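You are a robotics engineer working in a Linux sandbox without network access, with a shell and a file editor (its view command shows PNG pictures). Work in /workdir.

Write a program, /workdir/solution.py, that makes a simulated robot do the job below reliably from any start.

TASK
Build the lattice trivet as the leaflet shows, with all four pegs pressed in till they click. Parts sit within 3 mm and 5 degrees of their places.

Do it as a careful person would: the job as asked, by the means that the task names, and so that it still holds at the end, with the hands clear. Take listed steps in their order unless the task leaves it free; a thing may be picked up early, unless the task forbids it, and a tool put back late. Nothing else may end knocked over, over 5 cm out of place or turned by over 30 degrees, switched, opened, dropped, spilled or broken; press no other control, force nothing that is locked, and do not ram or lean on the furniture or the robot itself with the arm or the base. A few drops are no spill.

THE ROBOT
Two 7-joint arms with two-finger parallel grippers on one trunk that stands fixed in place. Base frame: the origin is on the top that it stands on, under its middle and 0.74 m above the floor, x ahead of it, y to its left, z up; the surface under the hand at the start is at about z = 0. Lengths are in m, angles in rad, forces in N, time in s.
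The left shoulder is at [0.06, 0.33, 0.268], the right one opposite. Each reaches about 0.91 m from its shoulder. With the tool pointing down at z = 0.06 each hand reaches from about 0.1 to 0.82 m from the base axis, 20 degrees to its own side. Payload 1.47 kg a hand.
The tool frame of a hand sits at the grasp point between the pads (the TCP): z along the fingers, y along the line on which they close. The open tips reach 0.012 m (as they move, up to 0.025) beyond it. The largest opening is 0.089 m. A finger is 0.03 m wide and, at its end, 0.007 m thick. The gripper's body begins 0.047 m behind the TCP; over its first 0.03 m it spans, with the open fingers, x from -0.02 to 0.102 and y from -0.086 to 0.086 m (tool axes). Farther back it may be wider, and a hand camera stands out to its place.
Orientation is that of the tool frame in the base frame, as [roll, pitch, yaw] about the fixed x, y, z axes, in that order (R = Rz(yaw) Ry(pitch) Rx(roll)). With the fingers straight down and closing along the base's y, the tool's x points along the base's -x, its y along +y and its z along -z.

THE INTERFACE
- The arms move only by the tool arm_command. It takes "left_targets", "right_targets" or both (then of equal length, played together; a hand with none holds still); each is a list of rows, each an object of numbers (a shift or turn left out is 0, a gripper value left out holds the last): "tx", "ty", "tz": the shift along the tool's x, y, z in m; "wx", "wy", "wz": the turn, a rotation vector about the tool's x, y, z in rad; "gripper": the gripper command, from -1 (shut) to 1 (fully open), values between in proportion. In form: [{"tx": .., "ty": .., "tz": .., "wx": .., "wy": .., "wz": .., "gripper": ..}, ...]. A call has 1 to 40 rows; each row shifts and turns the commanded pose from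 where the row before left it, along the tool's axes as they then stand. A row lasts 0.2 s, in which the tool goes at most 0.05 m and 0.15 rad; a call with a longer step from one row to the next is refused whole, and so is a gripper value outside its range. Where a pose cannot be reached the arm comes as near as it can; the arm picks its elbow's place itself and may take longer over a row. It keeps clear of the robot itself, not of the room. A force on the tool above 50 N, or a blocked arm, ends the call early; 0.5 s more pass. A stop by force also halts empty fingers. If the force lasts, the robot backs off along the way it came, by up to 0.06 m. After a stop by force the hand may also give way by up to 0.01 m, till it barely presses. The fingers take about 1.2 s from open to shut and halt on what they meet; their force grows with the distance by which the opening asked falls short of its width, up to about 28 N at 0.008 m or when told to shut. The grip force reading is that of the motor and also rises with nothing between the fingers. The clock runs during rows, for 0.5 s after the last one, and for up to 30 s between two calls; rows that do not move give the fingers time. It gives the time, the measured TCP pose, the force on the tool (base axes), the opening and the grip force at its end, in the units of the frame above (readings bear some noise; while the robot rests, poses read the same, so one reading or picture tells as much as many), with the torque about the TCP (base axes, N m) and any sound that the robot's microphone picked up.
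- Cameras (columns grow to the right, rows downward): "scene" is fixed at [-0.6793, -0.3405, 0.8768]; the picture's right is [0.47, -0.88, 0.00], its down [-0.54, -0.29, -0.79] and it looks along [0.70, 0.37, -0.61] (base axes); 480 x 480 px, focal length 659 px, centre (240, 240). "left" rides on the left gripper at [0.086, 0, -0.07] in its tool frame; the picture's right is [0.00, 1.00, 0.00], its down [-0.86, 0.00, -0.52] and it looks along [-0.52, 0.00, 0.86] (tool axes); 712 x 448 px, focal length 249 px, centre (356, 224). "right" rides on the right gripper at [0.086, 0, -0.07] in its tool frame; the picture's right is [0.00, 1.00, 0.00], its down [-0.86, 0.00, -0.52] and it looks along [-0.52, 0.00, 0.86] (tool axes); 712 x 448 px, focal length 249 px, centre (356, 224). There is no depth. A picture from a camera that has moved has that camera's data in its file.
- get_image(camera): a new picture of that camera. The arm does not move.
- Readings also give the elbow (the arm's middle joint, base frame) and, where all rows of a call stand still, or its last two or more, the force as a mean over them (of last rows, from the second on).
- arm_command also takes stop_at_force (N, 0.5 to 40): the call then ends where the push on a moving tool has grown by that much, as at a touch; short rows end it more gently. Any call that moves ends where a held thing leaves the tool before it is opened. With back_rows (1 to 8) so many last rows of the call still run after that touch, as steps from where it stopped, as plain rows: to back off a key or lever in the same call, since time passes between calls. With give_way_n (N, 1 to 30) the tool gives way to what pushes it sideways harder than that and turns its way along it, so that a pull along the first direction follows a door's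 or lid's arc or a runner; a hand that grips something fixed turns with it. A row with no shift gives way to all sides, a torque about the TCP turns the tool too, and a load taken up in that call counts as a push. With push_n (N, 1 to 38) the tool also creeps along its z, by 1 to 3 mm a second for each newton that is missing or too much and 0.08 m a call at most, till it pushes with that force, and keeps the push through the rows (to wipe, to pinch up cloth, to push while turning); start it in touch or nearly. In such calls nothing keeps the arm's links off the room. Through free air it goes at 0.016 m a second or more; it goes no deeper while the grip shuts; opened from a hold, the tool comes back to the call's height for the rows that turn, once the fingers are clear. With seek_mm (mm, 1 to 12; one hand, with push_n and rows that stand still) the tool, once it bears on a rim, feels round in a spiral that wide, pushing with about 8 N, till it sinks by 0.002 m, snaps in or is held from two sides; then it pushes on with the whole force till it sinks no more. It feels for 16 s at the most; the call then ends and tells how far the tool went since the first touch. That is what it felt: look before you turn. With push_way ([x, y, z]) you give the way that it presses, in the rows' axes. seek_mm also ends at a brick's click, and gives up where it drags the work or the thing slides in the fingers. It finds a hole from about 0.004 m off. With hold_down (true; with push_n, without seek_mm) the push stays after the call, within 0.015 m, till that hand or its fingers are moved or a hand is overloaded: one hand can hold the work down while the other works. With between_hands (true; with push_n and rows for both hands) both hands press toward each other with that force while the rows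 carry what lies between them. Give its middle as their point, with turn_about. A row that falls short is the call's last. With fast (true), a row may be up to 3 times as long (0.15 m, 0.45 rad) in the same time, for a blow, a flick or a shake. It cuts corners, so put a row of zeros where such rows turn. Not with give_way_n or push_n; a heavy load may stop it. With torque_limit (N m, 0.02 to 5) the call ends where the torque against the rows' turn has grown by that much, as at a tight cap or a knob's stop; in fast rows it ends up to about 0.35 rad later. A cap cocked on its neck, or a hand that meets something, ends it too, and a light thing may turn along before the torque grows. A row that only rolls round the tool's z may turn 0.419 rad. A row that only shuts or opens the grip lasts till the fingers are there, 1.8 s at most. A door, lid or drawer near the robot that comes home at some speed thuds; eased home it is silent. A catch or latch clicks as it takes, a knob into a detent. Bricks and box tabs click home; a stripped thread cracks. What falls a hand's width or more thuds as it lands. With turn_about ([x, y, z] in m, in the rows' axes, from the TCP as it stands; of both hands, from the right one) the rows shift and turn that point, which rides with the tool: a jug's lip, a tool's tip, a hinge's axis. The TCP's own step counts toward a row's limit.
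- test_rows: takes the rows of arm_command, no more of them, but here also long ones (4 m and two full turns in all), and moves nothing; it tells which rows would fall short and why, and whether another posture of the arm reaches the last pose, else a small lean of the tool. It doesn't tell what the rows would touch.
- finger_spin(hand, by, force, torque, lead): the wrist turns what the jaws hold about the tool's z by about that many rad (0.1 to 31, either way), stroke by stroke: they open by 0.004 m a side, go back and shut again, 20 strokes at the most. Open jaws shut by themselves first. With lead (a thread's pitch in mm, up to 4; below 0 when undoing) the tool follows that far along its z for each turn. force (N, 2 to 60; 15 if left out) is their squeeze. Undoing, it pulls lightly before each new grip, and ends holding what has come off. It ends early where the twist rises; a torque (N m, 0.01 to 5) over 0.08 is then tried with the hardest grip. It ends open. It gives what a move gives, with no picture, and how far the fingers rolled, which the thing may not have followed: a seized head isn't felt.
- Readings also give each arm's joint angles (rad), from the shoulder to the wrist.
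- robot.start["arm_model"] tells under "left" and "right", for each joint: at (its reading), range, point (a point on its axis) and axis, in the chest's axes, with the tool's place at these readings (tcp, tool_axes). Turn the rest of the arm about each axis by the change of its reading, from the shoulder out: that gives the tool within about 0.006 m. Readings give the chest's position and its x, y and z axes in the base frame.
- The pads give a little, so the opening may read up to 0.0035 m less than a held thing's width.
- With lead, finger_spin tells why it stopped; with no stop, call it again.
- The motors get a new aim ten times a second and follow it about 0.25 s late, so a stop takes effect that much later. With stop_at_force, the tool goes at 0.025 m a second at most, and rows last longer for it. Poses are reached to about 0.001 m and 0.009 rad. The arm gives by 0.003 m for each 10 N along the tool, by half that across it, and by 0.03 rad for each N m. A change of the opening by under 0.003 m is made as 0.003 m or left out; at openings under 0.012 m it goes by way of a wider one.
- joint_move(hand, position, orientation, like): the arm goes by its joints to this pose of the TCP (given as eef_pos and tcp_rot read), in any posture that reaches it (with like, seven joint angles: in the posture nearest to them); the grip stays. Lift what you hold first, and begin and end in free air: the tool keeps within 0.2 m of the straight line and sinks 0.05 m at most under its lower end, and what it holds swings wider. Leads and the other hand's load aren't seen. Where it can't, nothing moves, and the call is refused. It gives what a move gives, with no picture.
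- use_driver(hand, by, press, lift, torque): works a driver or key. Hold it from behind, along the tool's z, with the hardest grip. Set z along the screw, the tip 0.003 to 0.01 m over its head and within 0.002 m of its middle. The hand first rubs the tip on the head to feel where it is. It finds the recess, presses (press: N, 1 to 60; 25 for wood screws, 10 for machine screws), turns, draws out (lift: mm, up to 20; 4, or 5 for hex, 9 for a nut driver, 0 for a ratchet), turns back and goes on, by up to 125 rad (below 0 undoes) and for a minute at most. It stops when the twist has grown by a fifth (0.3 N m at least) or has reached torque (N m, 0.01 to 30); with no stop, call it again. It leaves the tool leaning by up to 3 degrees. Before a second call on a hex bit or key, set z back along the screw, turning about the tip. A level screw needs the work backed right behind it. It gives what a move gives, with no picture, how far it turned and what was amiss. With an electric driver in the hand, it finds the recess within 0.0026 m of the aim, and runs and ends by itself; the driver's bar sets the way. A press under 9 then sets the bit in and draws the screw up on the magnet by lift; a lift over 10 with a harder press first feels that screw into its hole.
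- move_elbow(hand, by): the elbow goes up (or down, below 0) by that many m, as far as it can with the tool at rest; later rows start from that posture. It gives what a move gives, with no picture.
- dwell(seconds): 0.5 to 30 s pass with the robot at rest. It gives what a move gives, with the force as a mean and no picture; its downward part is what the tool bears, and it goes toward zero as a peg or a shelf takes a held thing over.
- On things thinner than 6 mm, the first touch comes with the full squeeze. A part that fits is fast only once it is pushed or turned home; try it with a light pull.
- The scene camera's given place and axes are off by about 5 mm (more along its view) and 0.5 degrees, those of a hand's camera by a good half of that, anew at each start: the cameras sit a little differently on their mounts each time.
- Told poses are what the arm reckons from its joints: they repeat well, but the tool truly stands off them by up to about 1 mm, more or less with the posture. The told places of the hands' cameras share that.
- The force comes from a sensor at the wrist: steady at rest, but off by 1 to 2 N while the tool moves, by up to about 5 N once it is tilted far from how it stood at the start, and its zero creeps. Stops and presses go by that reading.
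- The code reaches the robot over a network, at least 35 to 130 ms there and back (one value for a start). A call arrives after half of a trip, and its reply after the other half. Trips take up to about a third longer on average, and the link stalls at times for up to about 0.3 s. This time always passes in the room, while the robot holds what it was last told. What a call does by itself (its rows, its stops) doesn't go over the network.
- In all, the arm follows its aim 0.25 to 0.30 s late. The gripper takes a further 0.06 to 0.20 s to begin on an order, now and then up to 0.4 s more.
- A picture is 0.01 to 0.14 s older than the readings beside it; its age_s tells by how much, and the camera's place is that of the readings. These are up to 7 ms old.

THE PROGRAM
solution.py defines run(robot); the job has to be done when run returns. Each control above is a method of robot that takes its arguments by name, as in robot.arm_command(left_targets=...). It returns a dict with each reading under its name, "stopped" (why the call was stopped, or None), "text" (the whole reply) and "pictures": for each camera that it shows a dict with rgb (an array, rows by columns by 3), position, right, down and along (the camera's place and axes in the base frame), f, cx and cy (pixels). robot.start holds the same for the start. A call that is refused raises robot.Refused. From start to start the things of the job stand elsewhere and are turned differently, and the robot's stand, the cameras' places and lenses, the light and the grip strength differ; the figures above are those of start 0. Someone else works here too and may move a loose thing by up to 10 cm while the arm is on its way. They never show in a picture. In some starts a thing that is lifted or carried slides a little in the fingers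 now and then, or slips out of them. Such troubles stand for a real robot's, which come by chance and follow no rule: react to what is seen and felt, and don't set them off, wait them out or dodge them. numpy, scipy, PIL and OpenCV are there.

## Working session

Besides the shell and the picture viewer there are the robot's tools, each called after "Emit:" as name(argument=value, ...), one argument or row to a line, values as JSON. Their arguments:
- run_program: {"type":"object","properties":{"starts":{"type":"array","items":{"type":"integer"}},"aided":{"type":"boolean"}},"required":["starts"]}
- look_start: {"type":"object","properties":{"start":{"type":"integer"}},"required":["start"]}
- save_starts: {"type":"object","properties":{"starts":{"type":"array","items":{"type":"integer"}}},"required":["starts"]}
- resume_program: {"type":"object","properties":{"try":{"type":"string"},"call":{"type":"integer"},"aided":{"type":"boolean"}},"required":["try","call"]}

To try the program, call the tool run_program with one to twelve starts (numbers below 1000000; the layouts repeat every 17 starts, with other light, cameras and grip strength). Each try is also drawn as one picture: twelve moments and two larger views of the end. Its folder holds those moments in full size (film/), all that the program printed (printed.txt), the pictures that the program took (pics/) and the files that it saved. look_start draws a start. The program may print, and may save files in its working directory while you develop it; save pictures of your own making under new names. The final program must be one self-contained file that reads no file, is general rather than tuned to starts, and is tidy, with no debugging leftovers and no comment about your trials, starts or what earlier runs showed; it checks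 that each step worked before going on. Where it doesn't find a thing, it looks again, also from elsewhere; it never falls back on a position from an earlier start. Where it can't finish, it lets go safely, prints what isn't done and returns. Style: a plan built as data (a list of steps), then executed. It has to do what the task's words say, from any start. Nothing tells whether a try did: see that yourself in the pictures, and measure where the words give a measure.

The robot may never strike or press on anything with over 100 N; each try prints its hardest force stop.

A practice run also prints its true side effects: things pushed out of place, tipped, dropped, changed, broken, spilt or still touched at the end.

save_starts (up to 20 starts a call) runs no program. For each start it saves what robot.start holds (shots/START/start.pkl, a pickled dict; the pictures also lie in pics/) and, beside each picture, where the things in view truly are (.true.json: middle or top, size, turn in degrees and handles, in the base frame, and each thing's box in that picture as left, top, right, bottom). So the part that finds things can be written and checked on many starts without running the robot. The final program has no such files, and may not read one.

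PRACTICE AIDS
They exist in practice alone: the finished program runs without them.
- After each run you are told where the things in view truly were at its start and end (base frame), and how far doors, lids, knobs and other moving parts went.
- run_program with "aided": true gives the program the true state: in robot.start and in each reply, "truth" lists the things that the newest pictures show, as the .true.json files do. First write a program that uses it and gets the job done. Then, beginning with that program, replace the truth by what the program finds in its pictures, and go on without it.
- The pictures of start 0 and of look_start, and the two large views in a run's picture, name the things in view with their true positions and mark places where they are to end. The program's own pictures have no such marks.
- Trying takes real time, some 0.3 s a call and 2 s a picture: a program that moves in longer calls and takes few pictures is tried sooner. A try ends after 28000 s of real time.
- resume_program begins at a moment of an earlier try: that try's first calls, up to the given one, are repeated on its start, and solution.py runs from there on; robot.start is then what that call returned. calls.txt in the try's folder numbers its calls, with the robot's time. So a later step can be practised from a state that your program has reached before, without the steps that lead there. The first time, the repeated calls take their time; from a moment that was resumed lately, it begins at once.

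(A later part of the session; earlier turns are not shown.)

```bash
cd /workdir && cat src/f_job.py
```

```text
# ---------------------------------------------------------------- the job

VIEWPOINTS = {"left": [(0.40, 0.42, 180, 18), (0.40, 0.31, 180, 18), (0.32, 0.12, 150, 18)],
              "right": [(0.33, -0.13, 180, 15), (0.33, -0.02, 180, 15), (0.21, -0.04, 240, 0)]}
KIT = {"dark": 4, "pale": 4, "keeper": 2, "block": 1, "peg": 4}
# How far the fingertips reach down a part's sides. They must stay above the lattice, whose cells are too small.
GRIP_DEPTH = {"dark": 13 * MM, "pale": 6 * MM, "keeper": 5.5 * MM, "peg": 9 * MM}
# Grips as (mm to the side, degrees of lean, how much worse than the best).
BAR_GRIPS = [(along, lean, drawback + abs(lean) / 6) for lean in (0, -20, 20)
             for along, drawback in ((0, 0.0), (-32, 1.0), (32, 1.5), (-62, 1.2), (62, 1.6))]
PEG_GRIPS = [(0, 0, 0.0), (0, 20, 1.5), (0, -20, 1.5)]
LYING_GRIPS = [(-10, -25, 0.0), (-10, -35, 0.3), (-10, -45, 1.5), (0, -80, 4.0), (-10, -80, 4.2), (10, -80, 4.2)]
JAW_ROOM = 8 * MM
STAND_OFF = 0.09
RELAY = 2.0
ROOMY = 0.225


def is_lying(kind, pose):
    return kind == "peg" and pose[2, 2] < 0.7


def grips(part):
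    """The tool's poses in a part's frame at which it can be held, each with its drawback."""
    _, width, height = part.shape.size
    if part.kind == "peg":
        return [(shift(z=PEG_HEAD) @ spin(1, lean * DEG) @ shift(aside * MM, 0, tip_reach(width) - 3.5 * MM) @ DOWN, drawback)
                for aside, lean, drawback in (LYING_GRIPS if is_lying(part.kind, part.pose) else PEG_GRIPS)]
    height -= min(GRIP_DEPTH[part.kind], 6 * MM if part.astray else 1)
    return [(shift(along * MM, 0, max(height, 2 * MM + abs(lean) * MM / 4)) @ spin(1, lean * DEG) @ shift(z=tip_reach(width)) @ DOWN,
             drawback) for along, lean, drawback in BAR_GRIPS]


def is_true_grip(held):
    """Whether a part (in the tool's frame) is so held that it can be measured well enough to be put in."""
    grip = inv(held.pose)
    return held.kind == "peg" or held.shape.roll == 0 and abs(grip[0, 3]) < 40 * MM and abs(grip[0, 2]) < 2.5 * DEG


def same_poses(kind, pose):
    """The poses that a part's symmetry makes alike for the hand."""
    return [pose @ spin(2, angle * DEG) for angle in range(0, 360, 360 if is_lying(kind, pose) else 45 if kind == "peg" else 180)]


@dataclass(eq=False)
class Place:
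    """Where a part belongs, in the frame's axes."""
    name: str
    kind: str
    pose: np.ndarray


@functools.cache
def lattice(slats):
    """The frame and the slats at these places as one shape."""
    boxes = [np.sort(apply(place.pose, bounds), axis=0) for place in slats for bounds in SHAPES[place.kind].boxes]
    return Shape([*SHAPES["frame"].boxes, *boxes], FRAME_HOLES, 3 * MM)


@dataclass
class Carry:
    """A way to move a loose part: by which arm and grip, from which of its poses, to which goals (none: a free spot)."""
    effort: float
    arm: Arm
    grip: np.ndarray
    source: Thing
    start: np.ndarray
    goals: list


class Job:
    def __init__(self, robot):
        self.arms = {hand: Arm(robot, hand) for hand in HANDS}
        self.room = Room()
        self.frame, self.working = None, self.arms["right"]
        self.views, self.loose, self.tried, self.filled, self.clicked, self.done = [], [], [], {}, set(), set()
        for arm in self.arms.values():
            self.room.open_up(arm.pose)

    # ------------------------------------------------------------ getting about

    def other(self, arm):
        return self.arms[HANDS[arm.hand == "left"]]

    @property
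    def headway(self):
        """The height at which a part is carried clear of everything on the table."""
        tops = [Thing(place.kind, pose).top for place, pose in self.filled.items()] + [part.top for part in self.loose if part.astray]
        return max([34 * MM] + tops) + 11 * MM

    def travel(self, arm, pose, hover=0.0):
        """Takes the hand to that height above a pose, in a posture fit to work there; False where there is no way."""
        other = self.other(arm).balls()
        cost, posture = self.room.stance(arm.hand, pose, hover, other)
        track = None if cost > UNSAFE else self.room.route(
            arm.hand, arm.joints, posture, arm.riding, other, self.headway - 11 * MM)
        if track is None:
            note("no way", arm.hand, cost, pose[:3, 3])
            return False
        stops = [*chain(arm.hand, np.array(track))[0][:-1], shift(z=hover) @ pose]
        return all(arm.jump(stop, joints) for stop, joints in zip(stops, track))

    def park(self, arm):
        """Takes the hand up and as far to its own side as the room is known to allow."""
        side, spots = np.sign(BASES[arm.hand][1]), []
        for bearing, yaw in itertools.product(np.arange(-15, 91, 15) * DEG * side, (110 * DEG, -110 * DEG)):
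            spot = tool_pose(*BASES[arm.hand] + 0.27 * turn(2, bearing)[:2, 0], HIGH, bearing + yaw)
            spots.append((self.room.stance(arm.hand, spot)[0] - bearing * side, spot))
        if not any(self.travel(arm, spot) for _, spot in sorted(spots, key=first)[:4]):
            raise Trouble(f"the {arm.hand} arm cannot make room")

    def take_turn(self, arm):
        if arm is not self.working:
            self.park(self.other(arm))
            self.working = arm

    def body_room(self, tool):
        """The least room between the gripper's body and what lies on the table."""
        centres, radii = apply(tool, GRIPPER[1:, :3]), GRIPPER[1:, 3]
        return (np.min([centres[:, 2]] + [thing.distance(centres) for thing in self.built() + self.loose], axis=0) - radii).min()

    def ways_round(self, arm, kind, pose, grip):
        """The alike poses at which the arm can hold a part by this grip, each with its cost; the easiest first."""
        options = []
        for alike in same_poses(kind, pose):
            cost, posture = self.room.stance(arm.hand, alike @ grip, self.headway)
            if cost < UNSAFE and self.body_room(alike @ grip) > 2 * MM:
                options.append((cost + 0.05 * abs(posture[6]), alike))
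        return sorted(options, key=first)[:3]

    def approach(self, arm, tool, hover):
        return arm.reaches(tool) and self.travel(arm, tool, hover) and arm.can(tool)

    def visit(self, arm, kind, pose, grip, extra=0.0):
        """Takes the hand over a part's pose; gives the alike pose that it came to, or None."""
        self.take_turn(arm)
        for _, alike in self.ways_round(arm, kind, pose, grip):
            if self.approach(arm, alike @ grip, self.headway + extra - pose[2, 3]):
                return alike
        return None

    # ------------------------------------------------------------ looking

    def built(self, pose=None, but=None):
        """The frame with its slats, then each of the other parts that sit in it, in the base frame."""
        pose = self.frame.pose if pose is None else pose
        slats = tuple(place for place in SLATS if place in self.filled and place is not but)
        return [Thing("frame", pose, lattice(slats))] + [
            Thing(place.kind, pose @ own) for place, own in self.filled.items() if place not in SLATS and place is not but]

    def overview(self, arm, swing=0.0):
        self.take_turn(arm)
        return [arm.look() for x, y, yaw, tilt in VIEWPOINTS[arm.hand]
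                if self.travel(arm, tool_pose(x, y, HIGH, yaw * DEG + swing, tilt * DEG))]

    def close_looks(self, arm, spot, height):
        """Pictures of a spot from three sides."""
        self.take_turn(arm)
        spot = spot[:2]
        for centre, least in [(np.zeros(2), 0.18)] + [(base, 0.26) for base in BASES.values()]:
            spot = centre + (spot - centre) * max(1, least / np.linalg.norm(spot - centre))
        home = np.arctan2(*(BASES[arm.hand] - spot)[::-1])
        return [arm.look() for swing in (-80, 0, 80) if self.travel(arm, tool_pose(*spot, height, home + swing * DEG))]

    def inspect(self, spot, height):
        """Close pictures of a spot, by whichever hand can get there."""
        views = self.close_looks(self.working, spot, height)
        if len(views) < 3:
            views += self.close_looks(self.other(self.working), spot, height)
        return views

    def see_frame(self, view, in_hand=()):
        before, *others = [*self.built(), *in_hand]
        share, frame = locate(before, view, others)
        if share < (0.45 if apart(frame.pose, before.pose) < 2 * MM else 0.57):
            raise Trouble("the frame is not where it was")
        self.frame = self.frame.at(fit(frame, [view], FINE[1:], AFLOAT * (1, 1, 1, 0.3, 0.3, 1), others).pose)
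        note("frame", share, step_of(inv(before.pose) @ self.frame.pose) * 1e3)

    def refind_frame(self, views, in_hand=()):
        """Searches the pictures for the frame and what sits in it; False where they do not show it."""
        evidence = table_map(views, TABLE_AREA, 9 * MM, lambda view: view.wood)
        peaks = footprint_peaks(evidence, TABLE_AREA, SHAPES["frame"].boxes, 0.3)[:3]
        checks = []
        for pose in [self.frame.pose] + [pose @ spin(2, k * np.pi / 2) for _, pose in peaks for k in range(4)]:
            guess, *others = [*self.built(pose), *in_hand]
            turned = abs(yaw_of(inv(self.frame.pose) @ pose))
            for view in best_views(guess, views)[:2] if turned <= np.pi / 2 else ():
                share, frame = locate(guess, view, others)
                checks.append((share - 0.15 * (turned > np.pi / 4), frame))
        share, frame = max(checks, key=first, default=(0, None))
        note("refind", share, step_of(inv(self.frame.pose) @ frame.pose) * 1e3)
        if share > 0.55:
            self.frame = self.frame.at(frame.pose)
            self.room.open_up(frame.pose, 0.2)
        return share > 0.55

    def ready_hands(self):
        for arm in self.arms.values():
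            arm.grip(22 * MM)

    def find_frame(self):
        for swing, arm in itertools.product((0, 0.7, -0.7), self.arms.values()):
            self.views += self.overview(arm, swing)
            self.room.leaflet = self.room.leaflet or find_leaflet(self.views)
            for self.frame in find_wood(self.views, {"frame": 1}):
                return self.room.open_up(self.frame.pose, 0.2)
        raise Trouble("the frame is not to be seen")

    def calibrate(self, hand):
        """Measures the camera's mounting on the frame, and its height by touching one of the frame's walls."""
        arm = self.arms[hand]
        views = self.close_looks(arm, self.frame.middle, 0.14)
        if len(views) < 2:
            raise Trouble(f"the {hand} hand cannot look at the frame")
        for view in views:
            self.see_frame(view)
        arm.mount = true_mount(arm.mount, self.frame, views)
        views[-1].remount(arm.mount)
        seen = self.frame = fit(self.frame, views[-1:], COARSE[2:] + FINE, AFLOAT)
        walls = [spin(2, angle * DEG) @ shift(0, HOLE * MM, (LOW_WALL, TOP)[angle % 180 > 0]) for angle in (0, 90, 180, 270)]
        grip = self.reach_wall([(arm, wall @ shift(z=tip_reach(0))) for wall in walls])[1]
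        self.see_frame(arm.look())
        arm.grip(0)
        wall = upright(seen.pose @ grip)
        arm.move(shift(z=10 * MM) @ wall)
        for _ in range(3):
            arm.settle()
            arm.feel(shift(z=-8 * MM) @ wall)
            arm.settle()
            error = arm.pose[2, 3] - wall[2, 3]
            note("touch", hand, error, arm.force, step_of(arm.mount) * 1e3)
            if abs(error) < 4 * MM:
                break
        arm.move(at_height(arm.aim, 0.12))
        arm.grip(22 * MM)
        if abs(error) > 4 * MM:
            raise Trouble("the frame is not felt where it is seen")
        arm.mount = inv(views[-1].tool) @ shift(z=error) @ views[-1].camera
        self.views += views
        for view in self.views:
            view.remount(self.arms[view.hand].mount)

    def missing(self):
        counts = {kind: count - sum(part.kind == kind for part in [*self.loose, *self.filled]) for kind, count in KIT.items()}
        return {kind: count for kind, count in counts.items() if count > 0}

    def free_holes(self):
        """The poses in which further pegs could stand in their block."""
        poses = [block.pose @ shift(x * MM, 0, PEG_IN_BLOCK) for block in self.loose if block.kind == "block" for x in BLOCK_HOLES]
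        return [pose for pose in poses if all(apart(pose, peg.pose) > 10 * MM for peg in self.loose if peg.kind == "peg")]

    def take_stock(self):
        """Lists the loose parts that the pictures show, beside those known to have gone astray."""
        self.loose = [part for part in self.loose if part.astray]
        wanted = {kind: count for kind, count in self.missing().items() if kind != "peg"}
        self.loose += find_wood(self.views, wanted, self.built() + self.loose)
        for pose in self.free_holes():
            share, peg = locate_peg(pose, best_views(Thing("peg", pose), self.views)[0], 8 * MM)
            self.loose += [peg] * int(share > 0.6)
        for thing in self.loose:
            self.room.open_up(thing.pose)
        note("found", self.room.leaflet is not None, self.missing(), [t.kind for t in self.loose if t.astray])

    def find_parts(self):
        self.views += self.overview(self.arms["right"])
        self.room.leaflet = find_leaflet(self.views) or self.room.leaflet
        self.take_stock()
        self.look_further()

    def look_further(self):
        """Looks from other sides for as long as parts are missing."""
        for swing, arm in itertools.product((-0.8, 0.8), (self.working, self.other(self.working))):
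            if self.missing():
                self.views += self.overview(arm, swing)
                self.take_stock()

    def see_in_place(self, place, views):
        """The pose (frame's axes) at which the pictures show a part in or close to its place, or None."""
        if place.kind == "peg":
            starts = [pose @ shift(z=z * MM) for z in np.arange(0, 18, 0.5) for pose in nearby(place.pose, 2 * MM)]
        elif place.kind == "keeper":
            starts = [pose @ spin(2, yaw * DEG) for yaw in np.arange(-5, 5.1, 0.5) for pose in nearby(place.pose, 9 * MM)]
        else:
            starts = [place.pose]
        checks = []
        for view in best_views(Thing(place.kind, self.frame.pose @ place.pose), views)[:2]:
            frame, *others = self.built(but=place)
            frame = fit(frame, [view], FINE, AFLOAT, [*others, Thing(place.kind, frame.pose @ place.pose)])
            others = self.built(frame.pose, but=place)
            part = scan(Thing(place.kind, frame.pose @ place.pose), view, frame.pose @ np.array(starts), others)
            part = fit(part, [view], FINE, LEVEL / 3, others)
            checks.append((presence(part, view, others), inv(frame.pose) @ part.pose))
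        share, pose = max(checks, key=first)
        note("in place", place.name, share, step_of(inv(place.pose) @ pose) * 1e3)
        return pose if share > {"keeper": 0.5, "peg": 0.38}.get(place.kind, 0.3) else None
< truncated lines 299-690 >
...(self.working, taken)

    def set_aside(self, part, taken=()):
        self.pick(self.reach_part(self.takes(part), [part]))
        self.relay(taken)

    def clear_up(self):
        """Brings the parts that have fallen back into order, the uppermost first."""
        for _ in range(6):
            strays = [part for part in self.loose if part.astray]
            if not strays:
                return
            self.set_aside(max(strays, key=lambda part: part.top))
        raise Trouble("a fallen part cannot be stood up")

    # ------------------------------------------------------------ placing

    def line_up(self, arm, slot, offset):
        """Brings the held part to an offset from its slot by sight; gives the last picture."""
        for again in (False, True):
            view = arm.look()
            self.see_held(arm, view)
            self.see_frame(view, [arm.load()])
            if not is_true_grip(arm.held):
                raise Trouble("the part has turned in the fingers")
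            tool = self.frame.pose @ slot @ offset @ inv(arm.held.pose)
            arm.move(*[at_height(tool, max(arm.aim[2, 3], tool[2, 3]))] * (not again), tool, step=0.015)
        return view

    def lower_slat(self, arm, slot):
        """Dips the near end into its pocket and slides it to the pocket's back, so that the far end clears."""
        dark = arm.held.kind == "dark"
        rim, back = (TOP - FLOOR, -1) if dark else (LOW_WALL - FLOOR, -0.5)
        self.line_up(arm, slot, shift(z=TOP - FLOOR + 5 * MM))
        seat, end = self.frame.pose @ slot, shift(arm.held.shape.bounds[0, 0])

        def tool(along, depth, tilt=0, swing=0):
            dipped = shift(along * MM, 0, rim - depth * MM) @ spin(2, swing * DEG) @ spin(1, -tilt * DEG)
            return seat @ end @ dipped @ inv(arm.held.pose @ end)

        def borne():
            arm.settle()
            note("borne", arm.force - free, step_of(inv(seat) @ arm.load().pose) * 1e3)
            return arm.force[2] - free[2] > 1.1

        arm.move(tool(1, -2.5, 4), step=0.015)
        arm.settle()
        free = arm.force
        touched = any(arm.feel(goal, force=8) for goal in (tool(1, 2.5, 4), tool(back, 2.5, 4), tool(back, 3)))
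        if dark:
            for swing in (0.5, -0.5, 0.9, -0.9):
                if touched or not borne():
                    break
                touched = arm.feel(tool(-1.5, 3, 0, swing), force=8)
            if touched or borne():
                return False
        for along in (-0.3,) if dark else (-0.3, -1, 0.4, -1.7, 1.1):
            if along != -0.3:
                arm.move(tool(along, -1))
                arm.settle()
            arm.feel(tool(along, 18.5 if dark else 4), force=8)
            height = (inv(seat) @ arm.load().pose)[2, 3]
            note("entered", touched, height * 1e3, arm.force)
            if height < (4 if dark else 8.7) * MM:
                return True
        return False

    def lower_keeper(self, arm, slot):
        """Comes down just outside the high walls' ends, then moves in against them."""
        outward = np.sign(slot[1, 3] * slot[1, 1])
        self.line_up(arm, slot, shift(0, outward * 1.5 * MM, 15 * MM))
        seat = self.frame.pose @ slot
        arm.settle()
        low = shift(z=seat[2, 3] + 11 * MM - arm.tips) @ at_height(arm.aim, arm.pose[2, 3])
        arm.feel(low, shift(*-outward * 1.7 * MM * seat[:3, 1]) @ low, force=4)
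        note("entered", arm.force, step_of(inv(seat) @ arm.load().pose) * 1e3)
        return (inv(seat) @ arm.load().pose)[2, 3] < 9 * MM

    def lower_peg(self, arm, slot):
        """Goes into the keeper's hole, draws that over the frame's, and pushes on till the peg is stuck."""
        view = self.line_up(arm, slot, shift(z=TOP - FLOOR + 15 * MM))
        seat = self.frame.pose @ slot
        share, hole = locate_near(Thing("hole", seat @ shift(z=TOP - FLOOR)), view, 9 * MM, [arm.load()])
        note("hole", share, step_of(inv(seat) @ hole.pose) * 1e3)
        if share < 0.6:
            raise Trouble("the keeper's hole is not to be seen")
        grip = inv(arm.held.pose)
        arm.move(hole.pose @ shift(z=3 * MM) @ grip, step=0.015)
        arm.settle()
        arm.feel(hole.pose @ shift(z=-6 * MM) @ grip, force=4)
        note("entered", arm.force, step_of(inv(seat) @ arm.load().pose) * 1e3)
        if arm.load().pose[2, 3] > hole.pose[2, 3] - 2.5 * MM:
            return False
        if apart(arm.load().pose, seat) > 0.8 * MM:
            arm.feel(at_height(seat @ grip, arm.aim[2, 3]), force=5)
        for force, seek in ((8, False), (11, False), (14, False), (14, True)):
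            arm.push(force, seek)
            note("pushed", force, seek, arm.force, step_of(inv(seat) @ arm.load().pose) * 1e3, arm.text[-200:] * seek)
            if arm.load().pose[2, 3] < seat[2, 3] + 8 * MM:
                break
        return arm.holding and self.peg_is_in(arm)

    def peg_is_in(self, arm):
        """Whether the held peg is so deep in a hole that it would lift the frame."""
        offs = [(inv(self.frame.pose @ place.pose) @ arm.load().pose)[:3, 3] for place in PLACES if place.kind == "peg"]
        return arm.held.kind == "peg" and any(np.hypot(x, y) < 5 * MM and z < 17.5 * MM for x, y, z in offs)

    def put_in(self, place):
        """Fetches a part, by way of a free spot where need be, and leaves it in its place."""
        lower = {"keeper": self.lower_keeper, "peg": self.lower_peg}.get(place.kind, self.lower_slat)
        for _ in range(5):
            sources = [part for part in self.loose if part.kind == place.kind]
            carry = self.reach_part(self.carries(place.kind, sources, self.frame.pose @ place.pose), sources)
            self.pick(carry)
            arm = self.working
            for _ in range(2 if carry.goals and not arm.held.shape.roll else 0):
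                goal = self.visit(arm, place.kind, self.frame.pose @ place.pose, inv(arm.held.pose))
                if goal is None:
                    break
                self.tried.append((arm.hand, goal @ carry.grip))
                if lower(arm, inv(self.frame.pose) @ goal):
                    self.filled[place] = place.pose @ shift(z=10 * MM * (place.kind == "peg"))
                    self.tried = []
                    self.let_go(arm)
                    return arm.rise(self.headway + 5 * MM - arm.tips)
                arm.move(shift(z=self.headway - arm.load().pose[2, 3]) @ arm.aim, step=0.015)
            self.relay()
        raise Trouble("the part does not go in")

    def hover_over(self, place):
        """Brings an empty hand over a place; gives the arm."""
        pose, arm = self.frame.pose @ place.pose, self.working
        if apart(pose, arm.pose) > 40 * MM or arm.pose[2, 2] > -0.99:
            grip = shift(z=tip_reach(0) + 5 * MM) @ DOWN
            ways = [(self.ways_round(hand, place.kind, pose, grip), hand) for hand in (arm, self.other(arm))]
            ways = sorted([(way[0][0] + (hand is not arm), hand) for way, hand in ways if way], key=first)
            if all(self.visit(hand, place.kind, pose @ shift(z=20 * MM), grip, 20 * MM) is None for _, hand in ways):
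                raise Trouble("no hand can reach the part")
        return self.working

    def look_down(self, arm):
        """Measures the frame from close above; gives the picture."""
        arm.move(at_height(arm.aim, self.headway + 35 * MM))
        arm.grip(22 * MM)
        view = arm.look()
        self.see_frame(view)
        return view

    def poise(self, arm, place, above):
        """Brings the shut fingertips over the middle of a place; gives the height of the part's top when it is home."""
        x, y, top = apply(self.frame.pose @ place.pose, SHAPES[place.kind].size * (0, 0, 1))
        arm.grip(0)
        arm.move(tool_pose(x, y, top + above + tip_reach(0), yaw_of(arm.aim @ DOWN)))
        arm.settle()
        return top

    def square_up(self, place):
        """Pushes those ends of a keeper that stand out from the frame back in with the shut fingertips."""
        pose, outward = self.filled[place], np.sign(place.pose[1, 3])
        pose = pose @ spin(2, np.pi * (pose[0, 0] < 0))
        for end in (-65 * MM, 65 * MM):
            beside = shift(end, outward * 15.5 * MM, 4 * MM + tip_reach(0))
            start, goal = upright(pose @ shift(y=outward * 5 * MM) @ beside), place.pose @ beside
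            if outward * (start - goal)[1, 3] > 9 * MM:
                arm, grip = self.reach_wall([(arm, start) for arm in self.arms.values()])
                self.look_down(arm)
                arm.grip(0)
                path = [upright(self.frame.pose @ spot @ inv(start) @ grip) for spot in (start, goal)]
                arm.move(shift(z=20 * MM) @ path[0])
                arm.settle()
                met = arm.feel(*path, force=4, swing=DEG)
                note("square", met, step_of(inv(path[1]) @ arm.pose) * 1e3, arm.force)
                arm.move(at_height(path[0], arm.aim[2, 3]), shift(z=self.headway) @ path[0])

    def lay(self, place):
        """Puts a bar in and presses its middle down with the shut fingertips, whose height then tells how it sits."""
        if place not in self.filled:
            self.put_in(place)
        elif place.kind == "keeper":
            self.square_up(place)
        arm = self.hover_over(place)
        top = self.poise(arm, place, 20 * MM)
        for force in (6, 14):
            arm.feel(shift(z=top - 10 * MM - arm.tips) @ arm.aim, force=force)
            note("press", force, (arm.tips - top) * 1e3, arm.force)
            if arm.tips - top < 1.2 * MM:
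                break
        pose = self.see_in_place(place, [self.look_down(arm)]) if abs(arm.tips - top) < 2 * MM else None
        if pose is None:
            del self.filled[place]
            raise Trouble("the part does not sit in its place")
        self.filled[place] = pose

    def start_peg(self, place):
        if place not in self.filled:
            self.put_in(place)

    def press_peg(self, place):
        """Pushes the peg with the shut fingertips, harder and harder, till it clicks; their height tells if it is home."""
        self.start_peg(place)
        arm = self.hover_over(place)
        self.look_down(arm)
        top = self.poise(arm, place, 18 * MM)
        for force in (8, 13, 17, 21, 25, 29, 33, 38, 38):
            arm.push(force)
            note("press", force, (arm.tips - top) * 1e3, arm.force)
            self.clicked |= {place} if "snap" in arm.text else set()
            if arm.tips - top < (1.5 * MM if place in self.clicked else -4 * MM):
                break
        if arm.tips - top < -2 * MM:
            del self.filled[place]
            raise Trouble("the peg is not in its place")
        if arm.tips - top > 2 * MM:
            raise Trouble("the peg does not go home")
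        arm.move(at_height(arm.aim, self.headway + 35 * MM))

    def stand_back(self):
        self.park(self.working)

    # ------------------------------------------------------------ after trouble

    def back_off(self):
        """Lifts the working hand clear of the table."""
        arm = self.working
        if arm.held and arm.holding and self.peg_is_in(arm) or not arm.held and arm.gap > 3 * MM and arm.tips < TOP:
            self.let_go(arm)
        arm.held = arm.held if arm.holding else None
        arm.play([at_height(arm.aim, max(arm.aim[2, 3], 0.12))], 0.015, 0.14)
        arm.settle()
        arm.aim = arm.pose

    def recover(self):
        """Puts down what is held, and looks anew at whatever may have changed."""
        arm = self.working
        spot = apply(arm.pose, np.array([0, 0, tip_reach(arm.gap)]))
        self.back_off()
        self.done.discard("clear up")
        self.done -= {name for name, action, _ in PLAN if action is Job.make_room and any(p not in self.filled for p in SLATS)}
        if arm.held:
            self.refind_frame([arm.look()], [arm.load()])
            self.put_away(arm)
        arm.grip(22 * MM)
        if "find the parts" in self.done:
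            self.survey(spot)
        else:
            self.views = []
            self.find_frame()

    def set_down(self):
        """Lowers what is still held onto whatever lies below."""
        arm = self.working
        if arm.held:
            arm.feel(shift(z=-arm.load().pose[2, 3]) @ arm.aim, step=4 * MM)
            self.let_go(arm)
            arm.rise(0.08)

    def give_up(self):
        for action in (self.back_off, lambda: self.working.held and self.put_away(self.working), self.set_down, self.stand_back):
            with contextlib.suppress(Trouble):
                action()


SLATS = [*[Place(f"lay dark slat {i + 1}", "dark", flat(0, y * MM, FLOOR, 0)) for i, y in enumerate(LANES)],
         *[Place(f"lay pale slat {i + 1}", "pale", flat(x * MM, 0, FLOOR, np.pi / 2)) for i, x in enumerate(LANES)]]
KEEPERS = [Place(f"lay keeper {i + 1}", "keeper", flat(0, y * MM, LOW_WALL, 0)) for i, y in enumerate((-HOLE, HOLE))]
PEGS = [Place(f"press in peg {i + 1}", "peg", flat(x * MM, y * MM, FLOOR, 0))
        for i, (y, x) in enumerate(itertools.product((-HOLE, HOLE), repeat=2))]
PLACES = SLATS + KEEPERS + PEGS
# All pegs are started before one is pressed, since its click jolts a loose keeper out of line.
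PLAN = [
    ("ready the hands", Job.ready_hands, ()),
    ("find the frame", Job.find_frame, ()),
    *[(f"calibrate the {hand} hand", Job.calibrate, (hand,)) for hand in HANDS],
    ("find the parts", Job.find_parts, ()),
    ("clear up", Job.clear_up, ()),
    ("make room for the slats", Job.make_room, ()),
    *[(place.name, Job.lay, (place,)) for place in SLATS[:-1]],
    ("make room for the pegs", Job.make_room, ()),
    *[(place.name, Job.lay, (place,)) for place in SLATS[-1:] + KEEPERS],
    *[(f"start peg {i + 1}", Job.start_peg, (place,)) for i, place in enumerate(PEGS)],
    *[(place.name, Job.press_peg, (place,)) for place in PEGS],
    ("check the trivet", Job.check_places, ()),
    ("stand back", Job.stand_back, ()),
]
MOST_TROUBLES, MOST_ALIKE = 8, 4


def run(robot):
    job, troubles, lost = Job(robot), {name: [] for name, _, _ in PLAN}, False
    dev_start(job)
    while steps := [step for step in PLAN if step[0] not in job.done]:
        name, action, arguments = steps[0]
        try:
            if lost:
                job.recover()
                lost = False
                continue
            dev_step(job, name)
            action(job, *arguments)
            job.done.add(name)
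            troubles[name].clear()
        except Trouble as trouble:
            note("TROUBLE", trouble)
            print(f"{name}: {trouble}")
            troubles[name].append(str(trouble))
            lost = True
            if len(troubles[name]) >= MOST_TROUBLES or troubles[name].count(str(trouble)) >= MOST_ALIKE:
                job.give_up()
                print("Not done:", ", ".join(step[0] for step in PLAN if step[0] not in job.done))
                return
```

Emit:
run_program(
  starts=[42,43,44,45,47,48,49,50],
  aided=true,
)

```text
start 42: the program ran to its end; ended at 916 s after 776 calls; force stops 0; side effects: none; picture: runs/039_start42/film.png
truly, at the start (base frame, m): trivet frame middle [0.27, 0.091, 0.013], turned -122.0 degrees; dark slat middle [0.331, 0.252, 0.01], turned -32.0 degrees; pale slat middle [0.175, -0.018, 0.01], turned -46.0 degrees; dark slat middle [0.405, 0.274, 0.01], turned -48.0 degrees; pale slat middle [0.148, -0.049, 0.01], turned -45.0 degrees; dark slat middle [0.495, 0.253, 0.01], turned -44.0 degrees; pale slat middle [0.115, -0.09, 0.01], turned -44.0 degrees; dark slat middle [0.537, 0.261, 0.01], turned -42.0 degrees; pale slat middle [0.101, -0.161, 0.01], turned -39.0 degrees; keeper bar middle [0.636, 0.249, 0.005], turned -32.0 degrees; keeper bar middle [0.064, -0.218, 0.005], turned -47.0 degrees; black peg middle [0.406, -0.021, 0.019], turned -132.0 degrees; black peg middle [0.372, -0.058, 0.019], turned -132.0 degrees; black peg middle [0.339, -0.095, 0.019], turned -132.0 degrees; black peg middle [0.305, -0.132, 0.019], turned -132.0 degrees; lattice trivet leaflet middle [0.521, -0.15, 0.133], turned -135.0 degrees
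truly, at the end (base frame, m): trivet frame middle [0.273, 0.089, 0.013], turned -122.0 degrees; dark slat middle [0.313, 0.064, 0.016], turned -122.0 degrees; pale slat middle [0.247, 0.048, 0.016], turned -32.0 degrees; dark slat middle [0.286, 0.081, 0.016], turned -122.0 degrees; pale slat middle [0.264, 0.076, 0.016], turned -32.0 degrees; dark slat middle [0.258, 0.098, 0.016], turned -122.0 degrees; pale slat middle [0.281, 0.103, 0.016], turned -32.0 degrees; dark slat middle [0.232, 0.114, 0.016], turned -122.0 degrees; pale slat middle [0.297, 0.13, 0.016], turned 148.0 degrees; keeper bar middle [0.346, 0.044, 0.021], turned -122.0 degrees; keeper bar middle [0.2, 0.135, 0.021], turned -122.0 degrees; black peg middle [0.391, 0.117, 0.021], turned -122.0 degrees; black peg middle [0.3, -0.029, 0.021], turned -122.0 degrees; black peg middle [0.245, 0.208, 0.021], turned 148.0 degrees; black peg middle [0.154, 0.062, 0.021], turned -122.0 degrees; lattice trivet leaflet middle [0.521, -0.15, 0.133], turned -135.0 degrees
real 1227 views 90 MB 352 cpu 107

start 43: the program ran to its end; ended at 874 s after 741 calls; force stops 0; side effects: none; picture: runs/039_start43/film.png
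truly, at the start (base frame, m): trivet frame middle [0.263, 0.107, 0.013], turned -127.0 degrees; dark slat middle [0.339, 0.242, 0.01], turned -30.0 degrees; pale slat middle [0.183, -0.014, 0.01], turned -38.0 degrees; dark slat middle [0.485, 0.179, 0.01], turned -39.0 degrees; pale slat middle [0.146, -0.037, 0.01], turned -47.0 degrees; dark slat middle [0.464, 0.256, 0.01], turned -48.0 degrees; pale slat middle [0.121, -0.102, 0.01], turned -44.0 degrees; dark slat middle [0.449, 0.355, 0.01], turned -48.0 degrees; pale slat middle [0.093, -0.125, 0.01], turned -43.0 degrees; keeper bar middle [0.583, 0.341, 0.005], turned -23.0 degrees; keeper bar middle [-0.01, -0.097, 0.005], turned -44.0 degrees; black peg middle [0.391, -0.015, 0.019], turned -137.0 degrees; black peg middle [0.354, -0.049, 0.019], turned -137.0 degrees; black peg middle [0.317, -0.083, 0.019], turned -137.0 degrees; black peg middle [0.281, -0.117, 0.019], turned -137.0 degrees; lattice trivet leaflet middle [0.552, -0.087, 0.133], turned -140.0 degrees
truly, at the end (base frame, m): trivet frame middle [0.268, 0.108, 0.013], turned -128.0 degrees; dark slat middle [0.305, 0.078, 0.016], turned -128.0 degrees; pale slat middle [0.238, 0.07, 0.016], turned -38.0 degrees; dark slat middle [0.28, 0.097, 0.016], turned 52.0 degrees; pale slat middle [0.258, 0.095, 0.016], turned -38.0 degrees; dark slat middle [0.255, 0.117, 0.016], turned -128.0 degrees; pale slat middle [0.277, 0.12, 0.016], turned -38.0 degrees; dark slat middle [0.23, 0.137, 0.016], turned 52.0 degrees; pale slat middle [0.297, 0.145, 0.016], turned -38.0 degrees; keeper bar middle [0.336, 0.055, 0.021], turned -128.0 degrees; black peg middle [0.282, -0.013, 0.021], turned -128.0 degrees; black peg middle [0.147, 0.093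, 0.021], turned -83.0 degrees; black peg middle [0.388, 0.122, 0.021], turned -128.0 degrees; lattice trivet leaflet middle [0.552, -0.087, 0.133], turned -140.0 degrees; peg block middle [0.336, -0.066, 0.009], turned -137.0 degrees
real 1164 views 87 MB 350 cpu 103

start 44: the program ran to its end; ended at 1038 s after 850 calls; force stops 0; side effects: none; picture: runs/039_start44/film.png
truly, at the start (base frame, m): trivet frame middle [0.3, 0.1, 0.013], turned -123.0 degrees; dark slat middle [0.403, 0.2, 0.01], turned -44.0 degrees; pale slat middle [0.215, -0.017, 0.01], turned -38.0 degrees; dark slat middle [0.454, 0.211, 0.01], turned -45.0 degrees; pale slat middle [0.147, -0.019, 0.01], turned -47.0 degrees; dark slat middle [0.504, 0.227, 0.01], turned -41.0 degrees; pale slat middle [0.136, -0.077, 0.01], turned -49.0 degrees; dark slat middle [0.555, 0.246, 0.01], turned -37.0 degrees; pale slat middle [0.135, -0.136, 0.01], turned -41.0 degrees; keeper bar middle [0.595, 0.287, 0.005], turned -56.0 degrees; keeper bar middle [0.085, -0.185, 0.005], turned -36.0 degrees; black peg middle [0.475, 0.066, 0.019], turned -136.0 degrees; black peg middle [0.438, 0.032, 0.019], turned -136.0 degrees; black peg middle [0.402, -0.003, 0.019], turned -136.0 degrees; black peg middle [0.366, -0.037, 0.019], turned -136.0 degrees; lattice trivet leaflet middle [0.545, -0.08, 0.133], turned -138.0 degrees
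truly, at the end (base frame, m): trivet frame middle [0.301, 0.099, 0.013], turned -124.0 degrees; dark slat middle [0.341, 0.073, 0.016], turned -124.0 degrees; pale slat middle [0.275, 0.059, 0.016], turned -34.0 degrees; dark slat middle [0.315, 0.09, 0.016], turned -124.0 degrees; pale slat middle [0.292, 0.086, 0.016], turned -34.0 degrees; dark slat middle [0.288, 0.108, 0.016], turned -124.0 degrees; pale slat middle [0.31, 0.112, 0.016], turned -34.0 degrees; dark slat middle [0.261, 0.126, 0.016], turned -124.0 degrees; pale slat middle [0.328, 0.139, 0.016], turned -34.0 degrees; keeper bar middle [0.373, 0.051, 0.021], turned -124.0 degrees; keeper bar middle [0.229, 0.146, 0.021], turned 56.0 degrees; black peg middle [0.325, -0.021, 0.021], turned -124.0 degrees; black peg middle [0.421, 0.122, 0.021], turned -124.0 degrees; black peg middle [0.182, 0.075, 0.021], turned -124.0 degrees; black peg middle [0.278, 0.218, 0.021], turned -124.0 degrees; lattice trivet leaflet middle [0.545, -0.08, 0.133], turned -138.0 degrees
lay keeper 2: the fingers met something beside the part
real 1314 views 106 MB 406 cpu 151

start 45: the program ran to its end; ended at 1200 s after 945 calls; force stops 0; side effects: none; picture: runs/039_start45/film.png
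truly, at the start (base frame, m): trivet frame middle [0.301, 0.151, 0.013], turned -136.0 degrees; dark slat middle [0.413, 0.247, 0.01], turned -49.0 degrees; pale slat middle [0.204, 0.056, 0.01], turned -35.0 degrees; dark slat middle [0.393, 0.338, 0.01], turned -49.0 degrees; pale slat middle [0.217, -0.038, 0.01], turned -40.0 degrees; dark slat middle [0.553, 0.213, 0.01], turned -18.0 degrees; pale slat middle [0.177, -0.074, 0.01], turned -42.0 degrees; dark slat middle [0.532, 0.323, 0.01], turned -45.0 degrees; pale slat middle [0.131, -0.07, 0.01], turned -44.0 degrees; keeper bar middle [0.598, 0.356, 0.005], turned -25.0 degrees; keeper bar middle [0.163, -0.166, 0.005], turned -43.0 degrees; black peg middle [0.455, 0.081, 0.019], turned -136.0 degrees; black peg middle [0.42, 0.046, 0.019], turned -136.0 degrees; black peg middle [0.384, 0.011, 0.019], turned -136.0 degrees; black peg middle [0.348, -0.023, 0.019], turned -136.0 degrees; lattice trivet leaflet middle [0.574, -0.06, 0.133], turned -138.0 degrees
truly, at the end (base frame, m): trivet frame middle [0.306, 0.152, 0.013], turned -136.0 degrees; dark slat middle [0.339, 0.117, 0.016], turned -135.0 degrees; pale slat middle [0.272, 0.118, 0.016], turned -45.0 degrees; dark slat middle [0.317, 0.14, 0.016], turned -136.0 degrees; pale slat middle [0.294, 0.14, 0.016], turned -45.0 degrees; dark slat middle [0.294, 0.163, 0.016], turned 44.0 degrees; pale slat middle [0.317, 0.163, 0.016], turned -45.0 degrees; dark slat middle [0.272, 0.186, 0.016], turned -135.0 degrees; pale slat middle [0.34, 0.185, 0.016], turned -45.0 degrees; keeper bar middle [0.246, 0.213, 0.021], turned -135.0 degrees; keeper bar middle [0.4, 0.123, 0.021], turned 44.0 degrees; black peg middle [0.305, 0.03, 0.027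], turned -135.0 degrees; black peg middle [0.418, 0.045, 0.019], turned -133.0 degrees; black peg middle [0.383, 0.01, 0.019], turned -136.0 degrees; lattice trivet leaflet middle [0.574, -0.06, 0.133], turned -138.0 degrees
start peg 2: the keeper's hole is not to be seen
start peg 2: the keeper's hole is not to be seen
start peg 2: the keeper's hole is not to be seen
start peg 2: the keeper's hole is not to be seen
Not done: start peg 2, start peg 3, start peg 4, press in peg 1, press in peg 2, press in peg 3, press in peg 4, check the trivet, stand back
real 1401 views 136 MB 370 cpu 193

start 47: the program ran to its end; ended at 1196 s after 954 calls; force stops 0; side effects: none; picture: runs/039_start47/film.png
truly, at the start (base frame, m): trivet frame middle [0.267, 0.162, 0.013], turned -124.0 degrees; dark slat middle [0.385, 0.265, 0.01], turned -52.0 degrees; pale slat middle [0.146, 0.08, 0.01], turned -41.0 degrees; dark slat middle [0.364, 0.349, 0.01], turned -45.0 degrees; pale slat middle [0.159, 0.003, 0.01], turned -47.0 degrees; dark slat middle [0.445, 0.354, 0.01], turned -43.0 degrees; pale slat middle [0.107, 0.002, 0.01], turned -46.0 degrees; dark slat middle [0.446, 0.406, 0.01], turned -45.0 degrees; pale slat middle [0.147, -0.1, 0.01], turned -51.0 degrees; keeper bar middle [0.516, 0.456, 0.005], turned -32.0 degrees; keeper bar middle [0.136, -0.158, 0.005], turned -48.0 degrees; black peg middle [0.464, 0.128, 0.019], turned -136.0 degrees; black peg middle [0.428, 0.093, 0.019], turned -136.0 degrees; black peg middle [0.392, 0.058, 0.019], turned -136.0 degrees; black peg middle [0.356, 0.023, 0.019], turned -136.0 degrees; lattice trivet leaflet middle [0.527, -0.054, 0.133], turned -131.0 degrees
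truly, at the end (base frame, m): trivet frame middle [0.29, 0.153, 0.013], turned -132.0 degrees; dark slat middle [0.326, 0.12, 0.016], turned -132.0 degrees; pale slat middle [0.258, 0.117, 0.016], turned -42.0 degrees; dark slat middle [0.302, 0.141, 0.016], turned 48.0 degrees; pale slat middle [0.28, 0.14, 0.016], turned -42.0 degrees; dark slat middle [0.278, 0.163, 0.016], turned 48.0 degrees; pale slat middle [0.322, 0.188, 0.016], turned -42.0 degrees; dark slat middle [0.254, 0.184, 0.016], turned -132.0 degrees; pale slat middle [0.301, 0.164, 0.016], turned -42.0 degrees; keeper bar middle [0.227, 0.21, 0.021], turned -132.0 degrees; keeper bar middle [0.354, 0.096, 0.021], turned -132.0 degrees; black peg middle [0.297, 0.031, 0.021], turned -132.0 degrees; black peg middle [0.412, 0.159, 0.021], turned -132.0 degrees; black peg middle [0.169, 0.146, 0.021], turned -87.0 degrees; black peg middle [0.283, 0.274, 0.021], turned -132.0 degrees; lattice trivet leaflet middle [0.527, -0.054, 0.133], turned -131.0 degrees
lay keeper 2: the part is not where it was
lay keeper 2: the right arm stopped (right hand): the held thing left the tool; the commanded pose is now the measured one
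real 1509 views 132 MB 413 cpu 205

start 48: the program ran to its end; ended at 1533 s after 1091 calls; force stops 0; side effects: none; picture: runs/039_start48/film.png
truly, at the start (base frame, m): trivet frame middle [0.305, 0.154, 0.013], turned -150.0 degrees; dark slat middle [0.412, 0.25, 0.01], turned -41.0 degrees; pale slat middle [0.236, 0.02, 0.01], turned -45.0 degrees; dark slat middle [0.422, 0.305, 0.01], turned -52.0 degrees; pale slat middle [0.183, -0.005, 0.01], turned -47.0 degrees; dark slat middle [0.523, 0.284, 0.01], turned -51.0 degrees; pale slat middle [0.087, 0.029, 0.01], turned -47.0 degrees; dark slat middle [0.611, 0.283, 0.01], turned -34.0 degrees; pale slat middle [0.192, -0.145, 0.01], turned -39.0 degrees; keeper bar middle [0.592, 0.404, 0.005], turned -29.0 degrees; keeper bar middle [0.089, -0.179, 0.005], turned -78.0 degrees; black peg middle [0.535, 0.146, 0.019], turned -131.0 degrees; black peg middle [0.503, 0.108, 0.019], turned -131.0 degrees; black peg middle [0.47, 0.07, 0.019], turned -131.0 degrees; black peg middle [0.438, 0.032, 0.019], turned -131.0 degrees; lattice trivet leaflet middle [0.496, -0.151, 0.133], turned -139.0 degrees
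truly, at the end (base frame, m): 
lay keeper 2: the part has turned in the fingers
start peg 3: the keeper's hole is not to be seen
lay keeper 2: the part does not sit in its place
lay keeper 2: the fingers met something beside the part
clear up: the fingers met something beside the part
lay keeper 2: the fingers met something beside the part
lay keeper 2: the fingers met something beside the part
lay keeper 2: the fingers met something beside the part
Not done: lay keeper 2, start peg 3, start peg 4, press in peg 1, press in peg 2, press in peg 3, press in peg 4, check the trivet, stand back
real 1796 views 186 MB 444 cpu 393

start 49: the program ran to its end; ended at 977 s after 812 calls; force stops 0; side effects: none; picture: runs/039_start49/film.png
truly, at the start (base frame, m): trivet frame middle [0.301, 0.094, 0.013], turned -123.0 degrees; dark slat middle [0.429, 0.17, 0.01], turned -38.0 degrees; pale slat middle [0.193, -0.017, 0.01], turned -32.0 degrees; dark slat middle [0.42, 0.239, 0.01], turned -42.0 degrees; pale slat middle [0.144, -0.05, 0.01], turned -42.0 degrees; dark slat middle [0.473, 0.268, 0.01], turned -41.0 degrees; pale slat middle [0.152, -0.126, 0.01], turned -41.0 degrees; dark slat middle [0.498, 0.293, 0.01], turned -46.0 degrees; pale slat middle [0.088, -0.122, 0.01], turned -48.0 degrees; keeper bar middle [0.548, 0.355, 0.005], turned -12.0 degrees; keeper bar middle [0.044, -0.156, 0.005], turned -48.0 degrees; black peg middle [0.407, -0.014, 0.019], turned -135.0 degrees; black peg middle [0.372, -0.049, 0.019], turned -135.0 degrees; black peg middle [0.336, -0.084, 0.019], turned -135.0 degrees; black peg middle [0.301, -0.119, 0.019], turned -135.0 degrees; lattice trivet leaflet middle [0.57, -0.048, 0.133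], turned -136.0 degrees
truly, at the end (base frame, m): trivet frame middle [0.301, 0.092, 0.013], turned -123.0 degrees; dark slat middle [0.341, 0.067, 0.016], turned -123.0 degrees; pale slat middle [0.275, 0.052, 0.016], turned -33.0 degrees; dark slat middle [0.314, 0.084, 0.016], turned -123.0 degrees; pale slat middle [0.292, 0.079, 0.016], turned -33.0 degrees; dark slat middle [0.287, 0.101, 0.016], turned -123.0 degrees; pale slat middle [0.31, 0.106, 0.016], turned -33.0 degrees; dark slat middle [0.26, 0.118, 0.016], turned -123.0 degrees; pale slat middle [0.327, 0.133, 0.016], turned -33.0 degrees; keeper bar middle [0.373, 0.046, 0.021], turned -123.0 degrees; keeper bar middle [0.228, 0.139, 0.021], turned 57.0 degrees; black peg middle [0.275, 0.211, 0.021], turned 147.0 degrees; black peg middle [0.182, 0.066, 0.021], turned -32.0 degrees; black peg middle [0.42, 0.119, 0.021], turned 13.0 degrees; black peg middle [0.327, -0.026, 0.021], turned -78.0 degrees; peg block middle [0.354, -0.066, 0.009], turned -135.0 degrees
lay keeper 2: the part is not where it was
real 1260 views 102 MB 388 cpu 145

start 50: the program ran to its end; ended at 931 s after 767 calls; force stops 0; side effects: none; picture: runs/039_start50/film.png
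truly, at the start (base frame, m): trivet frame middle [0.291, 0.133, 0.013], turned -142.0 degrees; dark slat middle [0.451, 0.2, 0.01], turned -36.0 degrees; pale slat middle [0.209, 0.022, 0.01], turned -41.0 degrees; dark slat middle [0.498, 0.235, 0.01], turned -52.0 degrees; pale slat middle [0.188, -0.028, 0.01], turned -41.0 degrees; dark slat middle [0.533, 0.259, 0.01], turned -50.0 degrees; pale slat middle [0.139, -0.032, 0.01], turned -48.0 degrees; dark slat middle [0.563, 0.33, 0.01], turned -34.0 degrees; pale slat middle [0.14, -0.081, 0.01], turned -41.0 degrees; keeper bar middle [0.55, 0.436, 0.005], turned -40.0 degrees; keeper bar middle [0.176, -0.179, 0.005], turned -41.0 degrees; black peg middle [0.411, 0.024, 0.019], turned -127.0 degrees; black peg middle [0.38, -0.016, 0.019], turned -127.0 degrees; black peg middle [0.35, -0.056, 0.019], turned -127.0 degrees; black peg middle [0.32, -0.096, 0.019], turned -127.0 degrees; lattice trivet leaflet middle [0.606, -0.024, 0.133], turned -136.0 degrees
truly, at the end (base frame, m): trivet frame middle [0.294, 0.13, 0.013], turned -142.0 degrees; dark slat middle [0.323, 0.092, 0.016], turned -143.0 degrees; pale slat middle [0.256, 0.101, 0.016], turned -53.0 degrees; dark slat middle [0.304, 0.117, 0.016], turned -143.0 degrees; pale slat middle [0.281, 0.12, 0.016], turned -53.0 degrees; dark slat middle [0.284, 0.143, 0.016], turned 37.0 degrees; pale slat middle [0.332, 0.159, 0.016], turned -53.0 degrees; dark slat middle [0.265, 0.168, 0.016], turned -143.0 degrees; pale slat middle [0.307, 0.14, 0.016], turned -53.0 degrees; keeper bar middle [0.242, 0.199, 0.021], turned -142.0 degrees; keeper bar middle [0.346, 0.062, 0.021], turned 37.0 degrees; black peg middle [0.415, 0.114, 0.021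], turned -97.0 degrees; black peg middle [0.31, 0.251, 0.021], turned -97.0 degrees; black peg middle [0.173, 0.146, 0.021], turned -98.0 degrees; black peg middle [0.278, 0.009, 0.021], turned -98.0 degrees; peg block middle [0.365, -0.036, 0.009], turned -127.0 degrees
real 1280 views 87 MB 347 cpu 105
```

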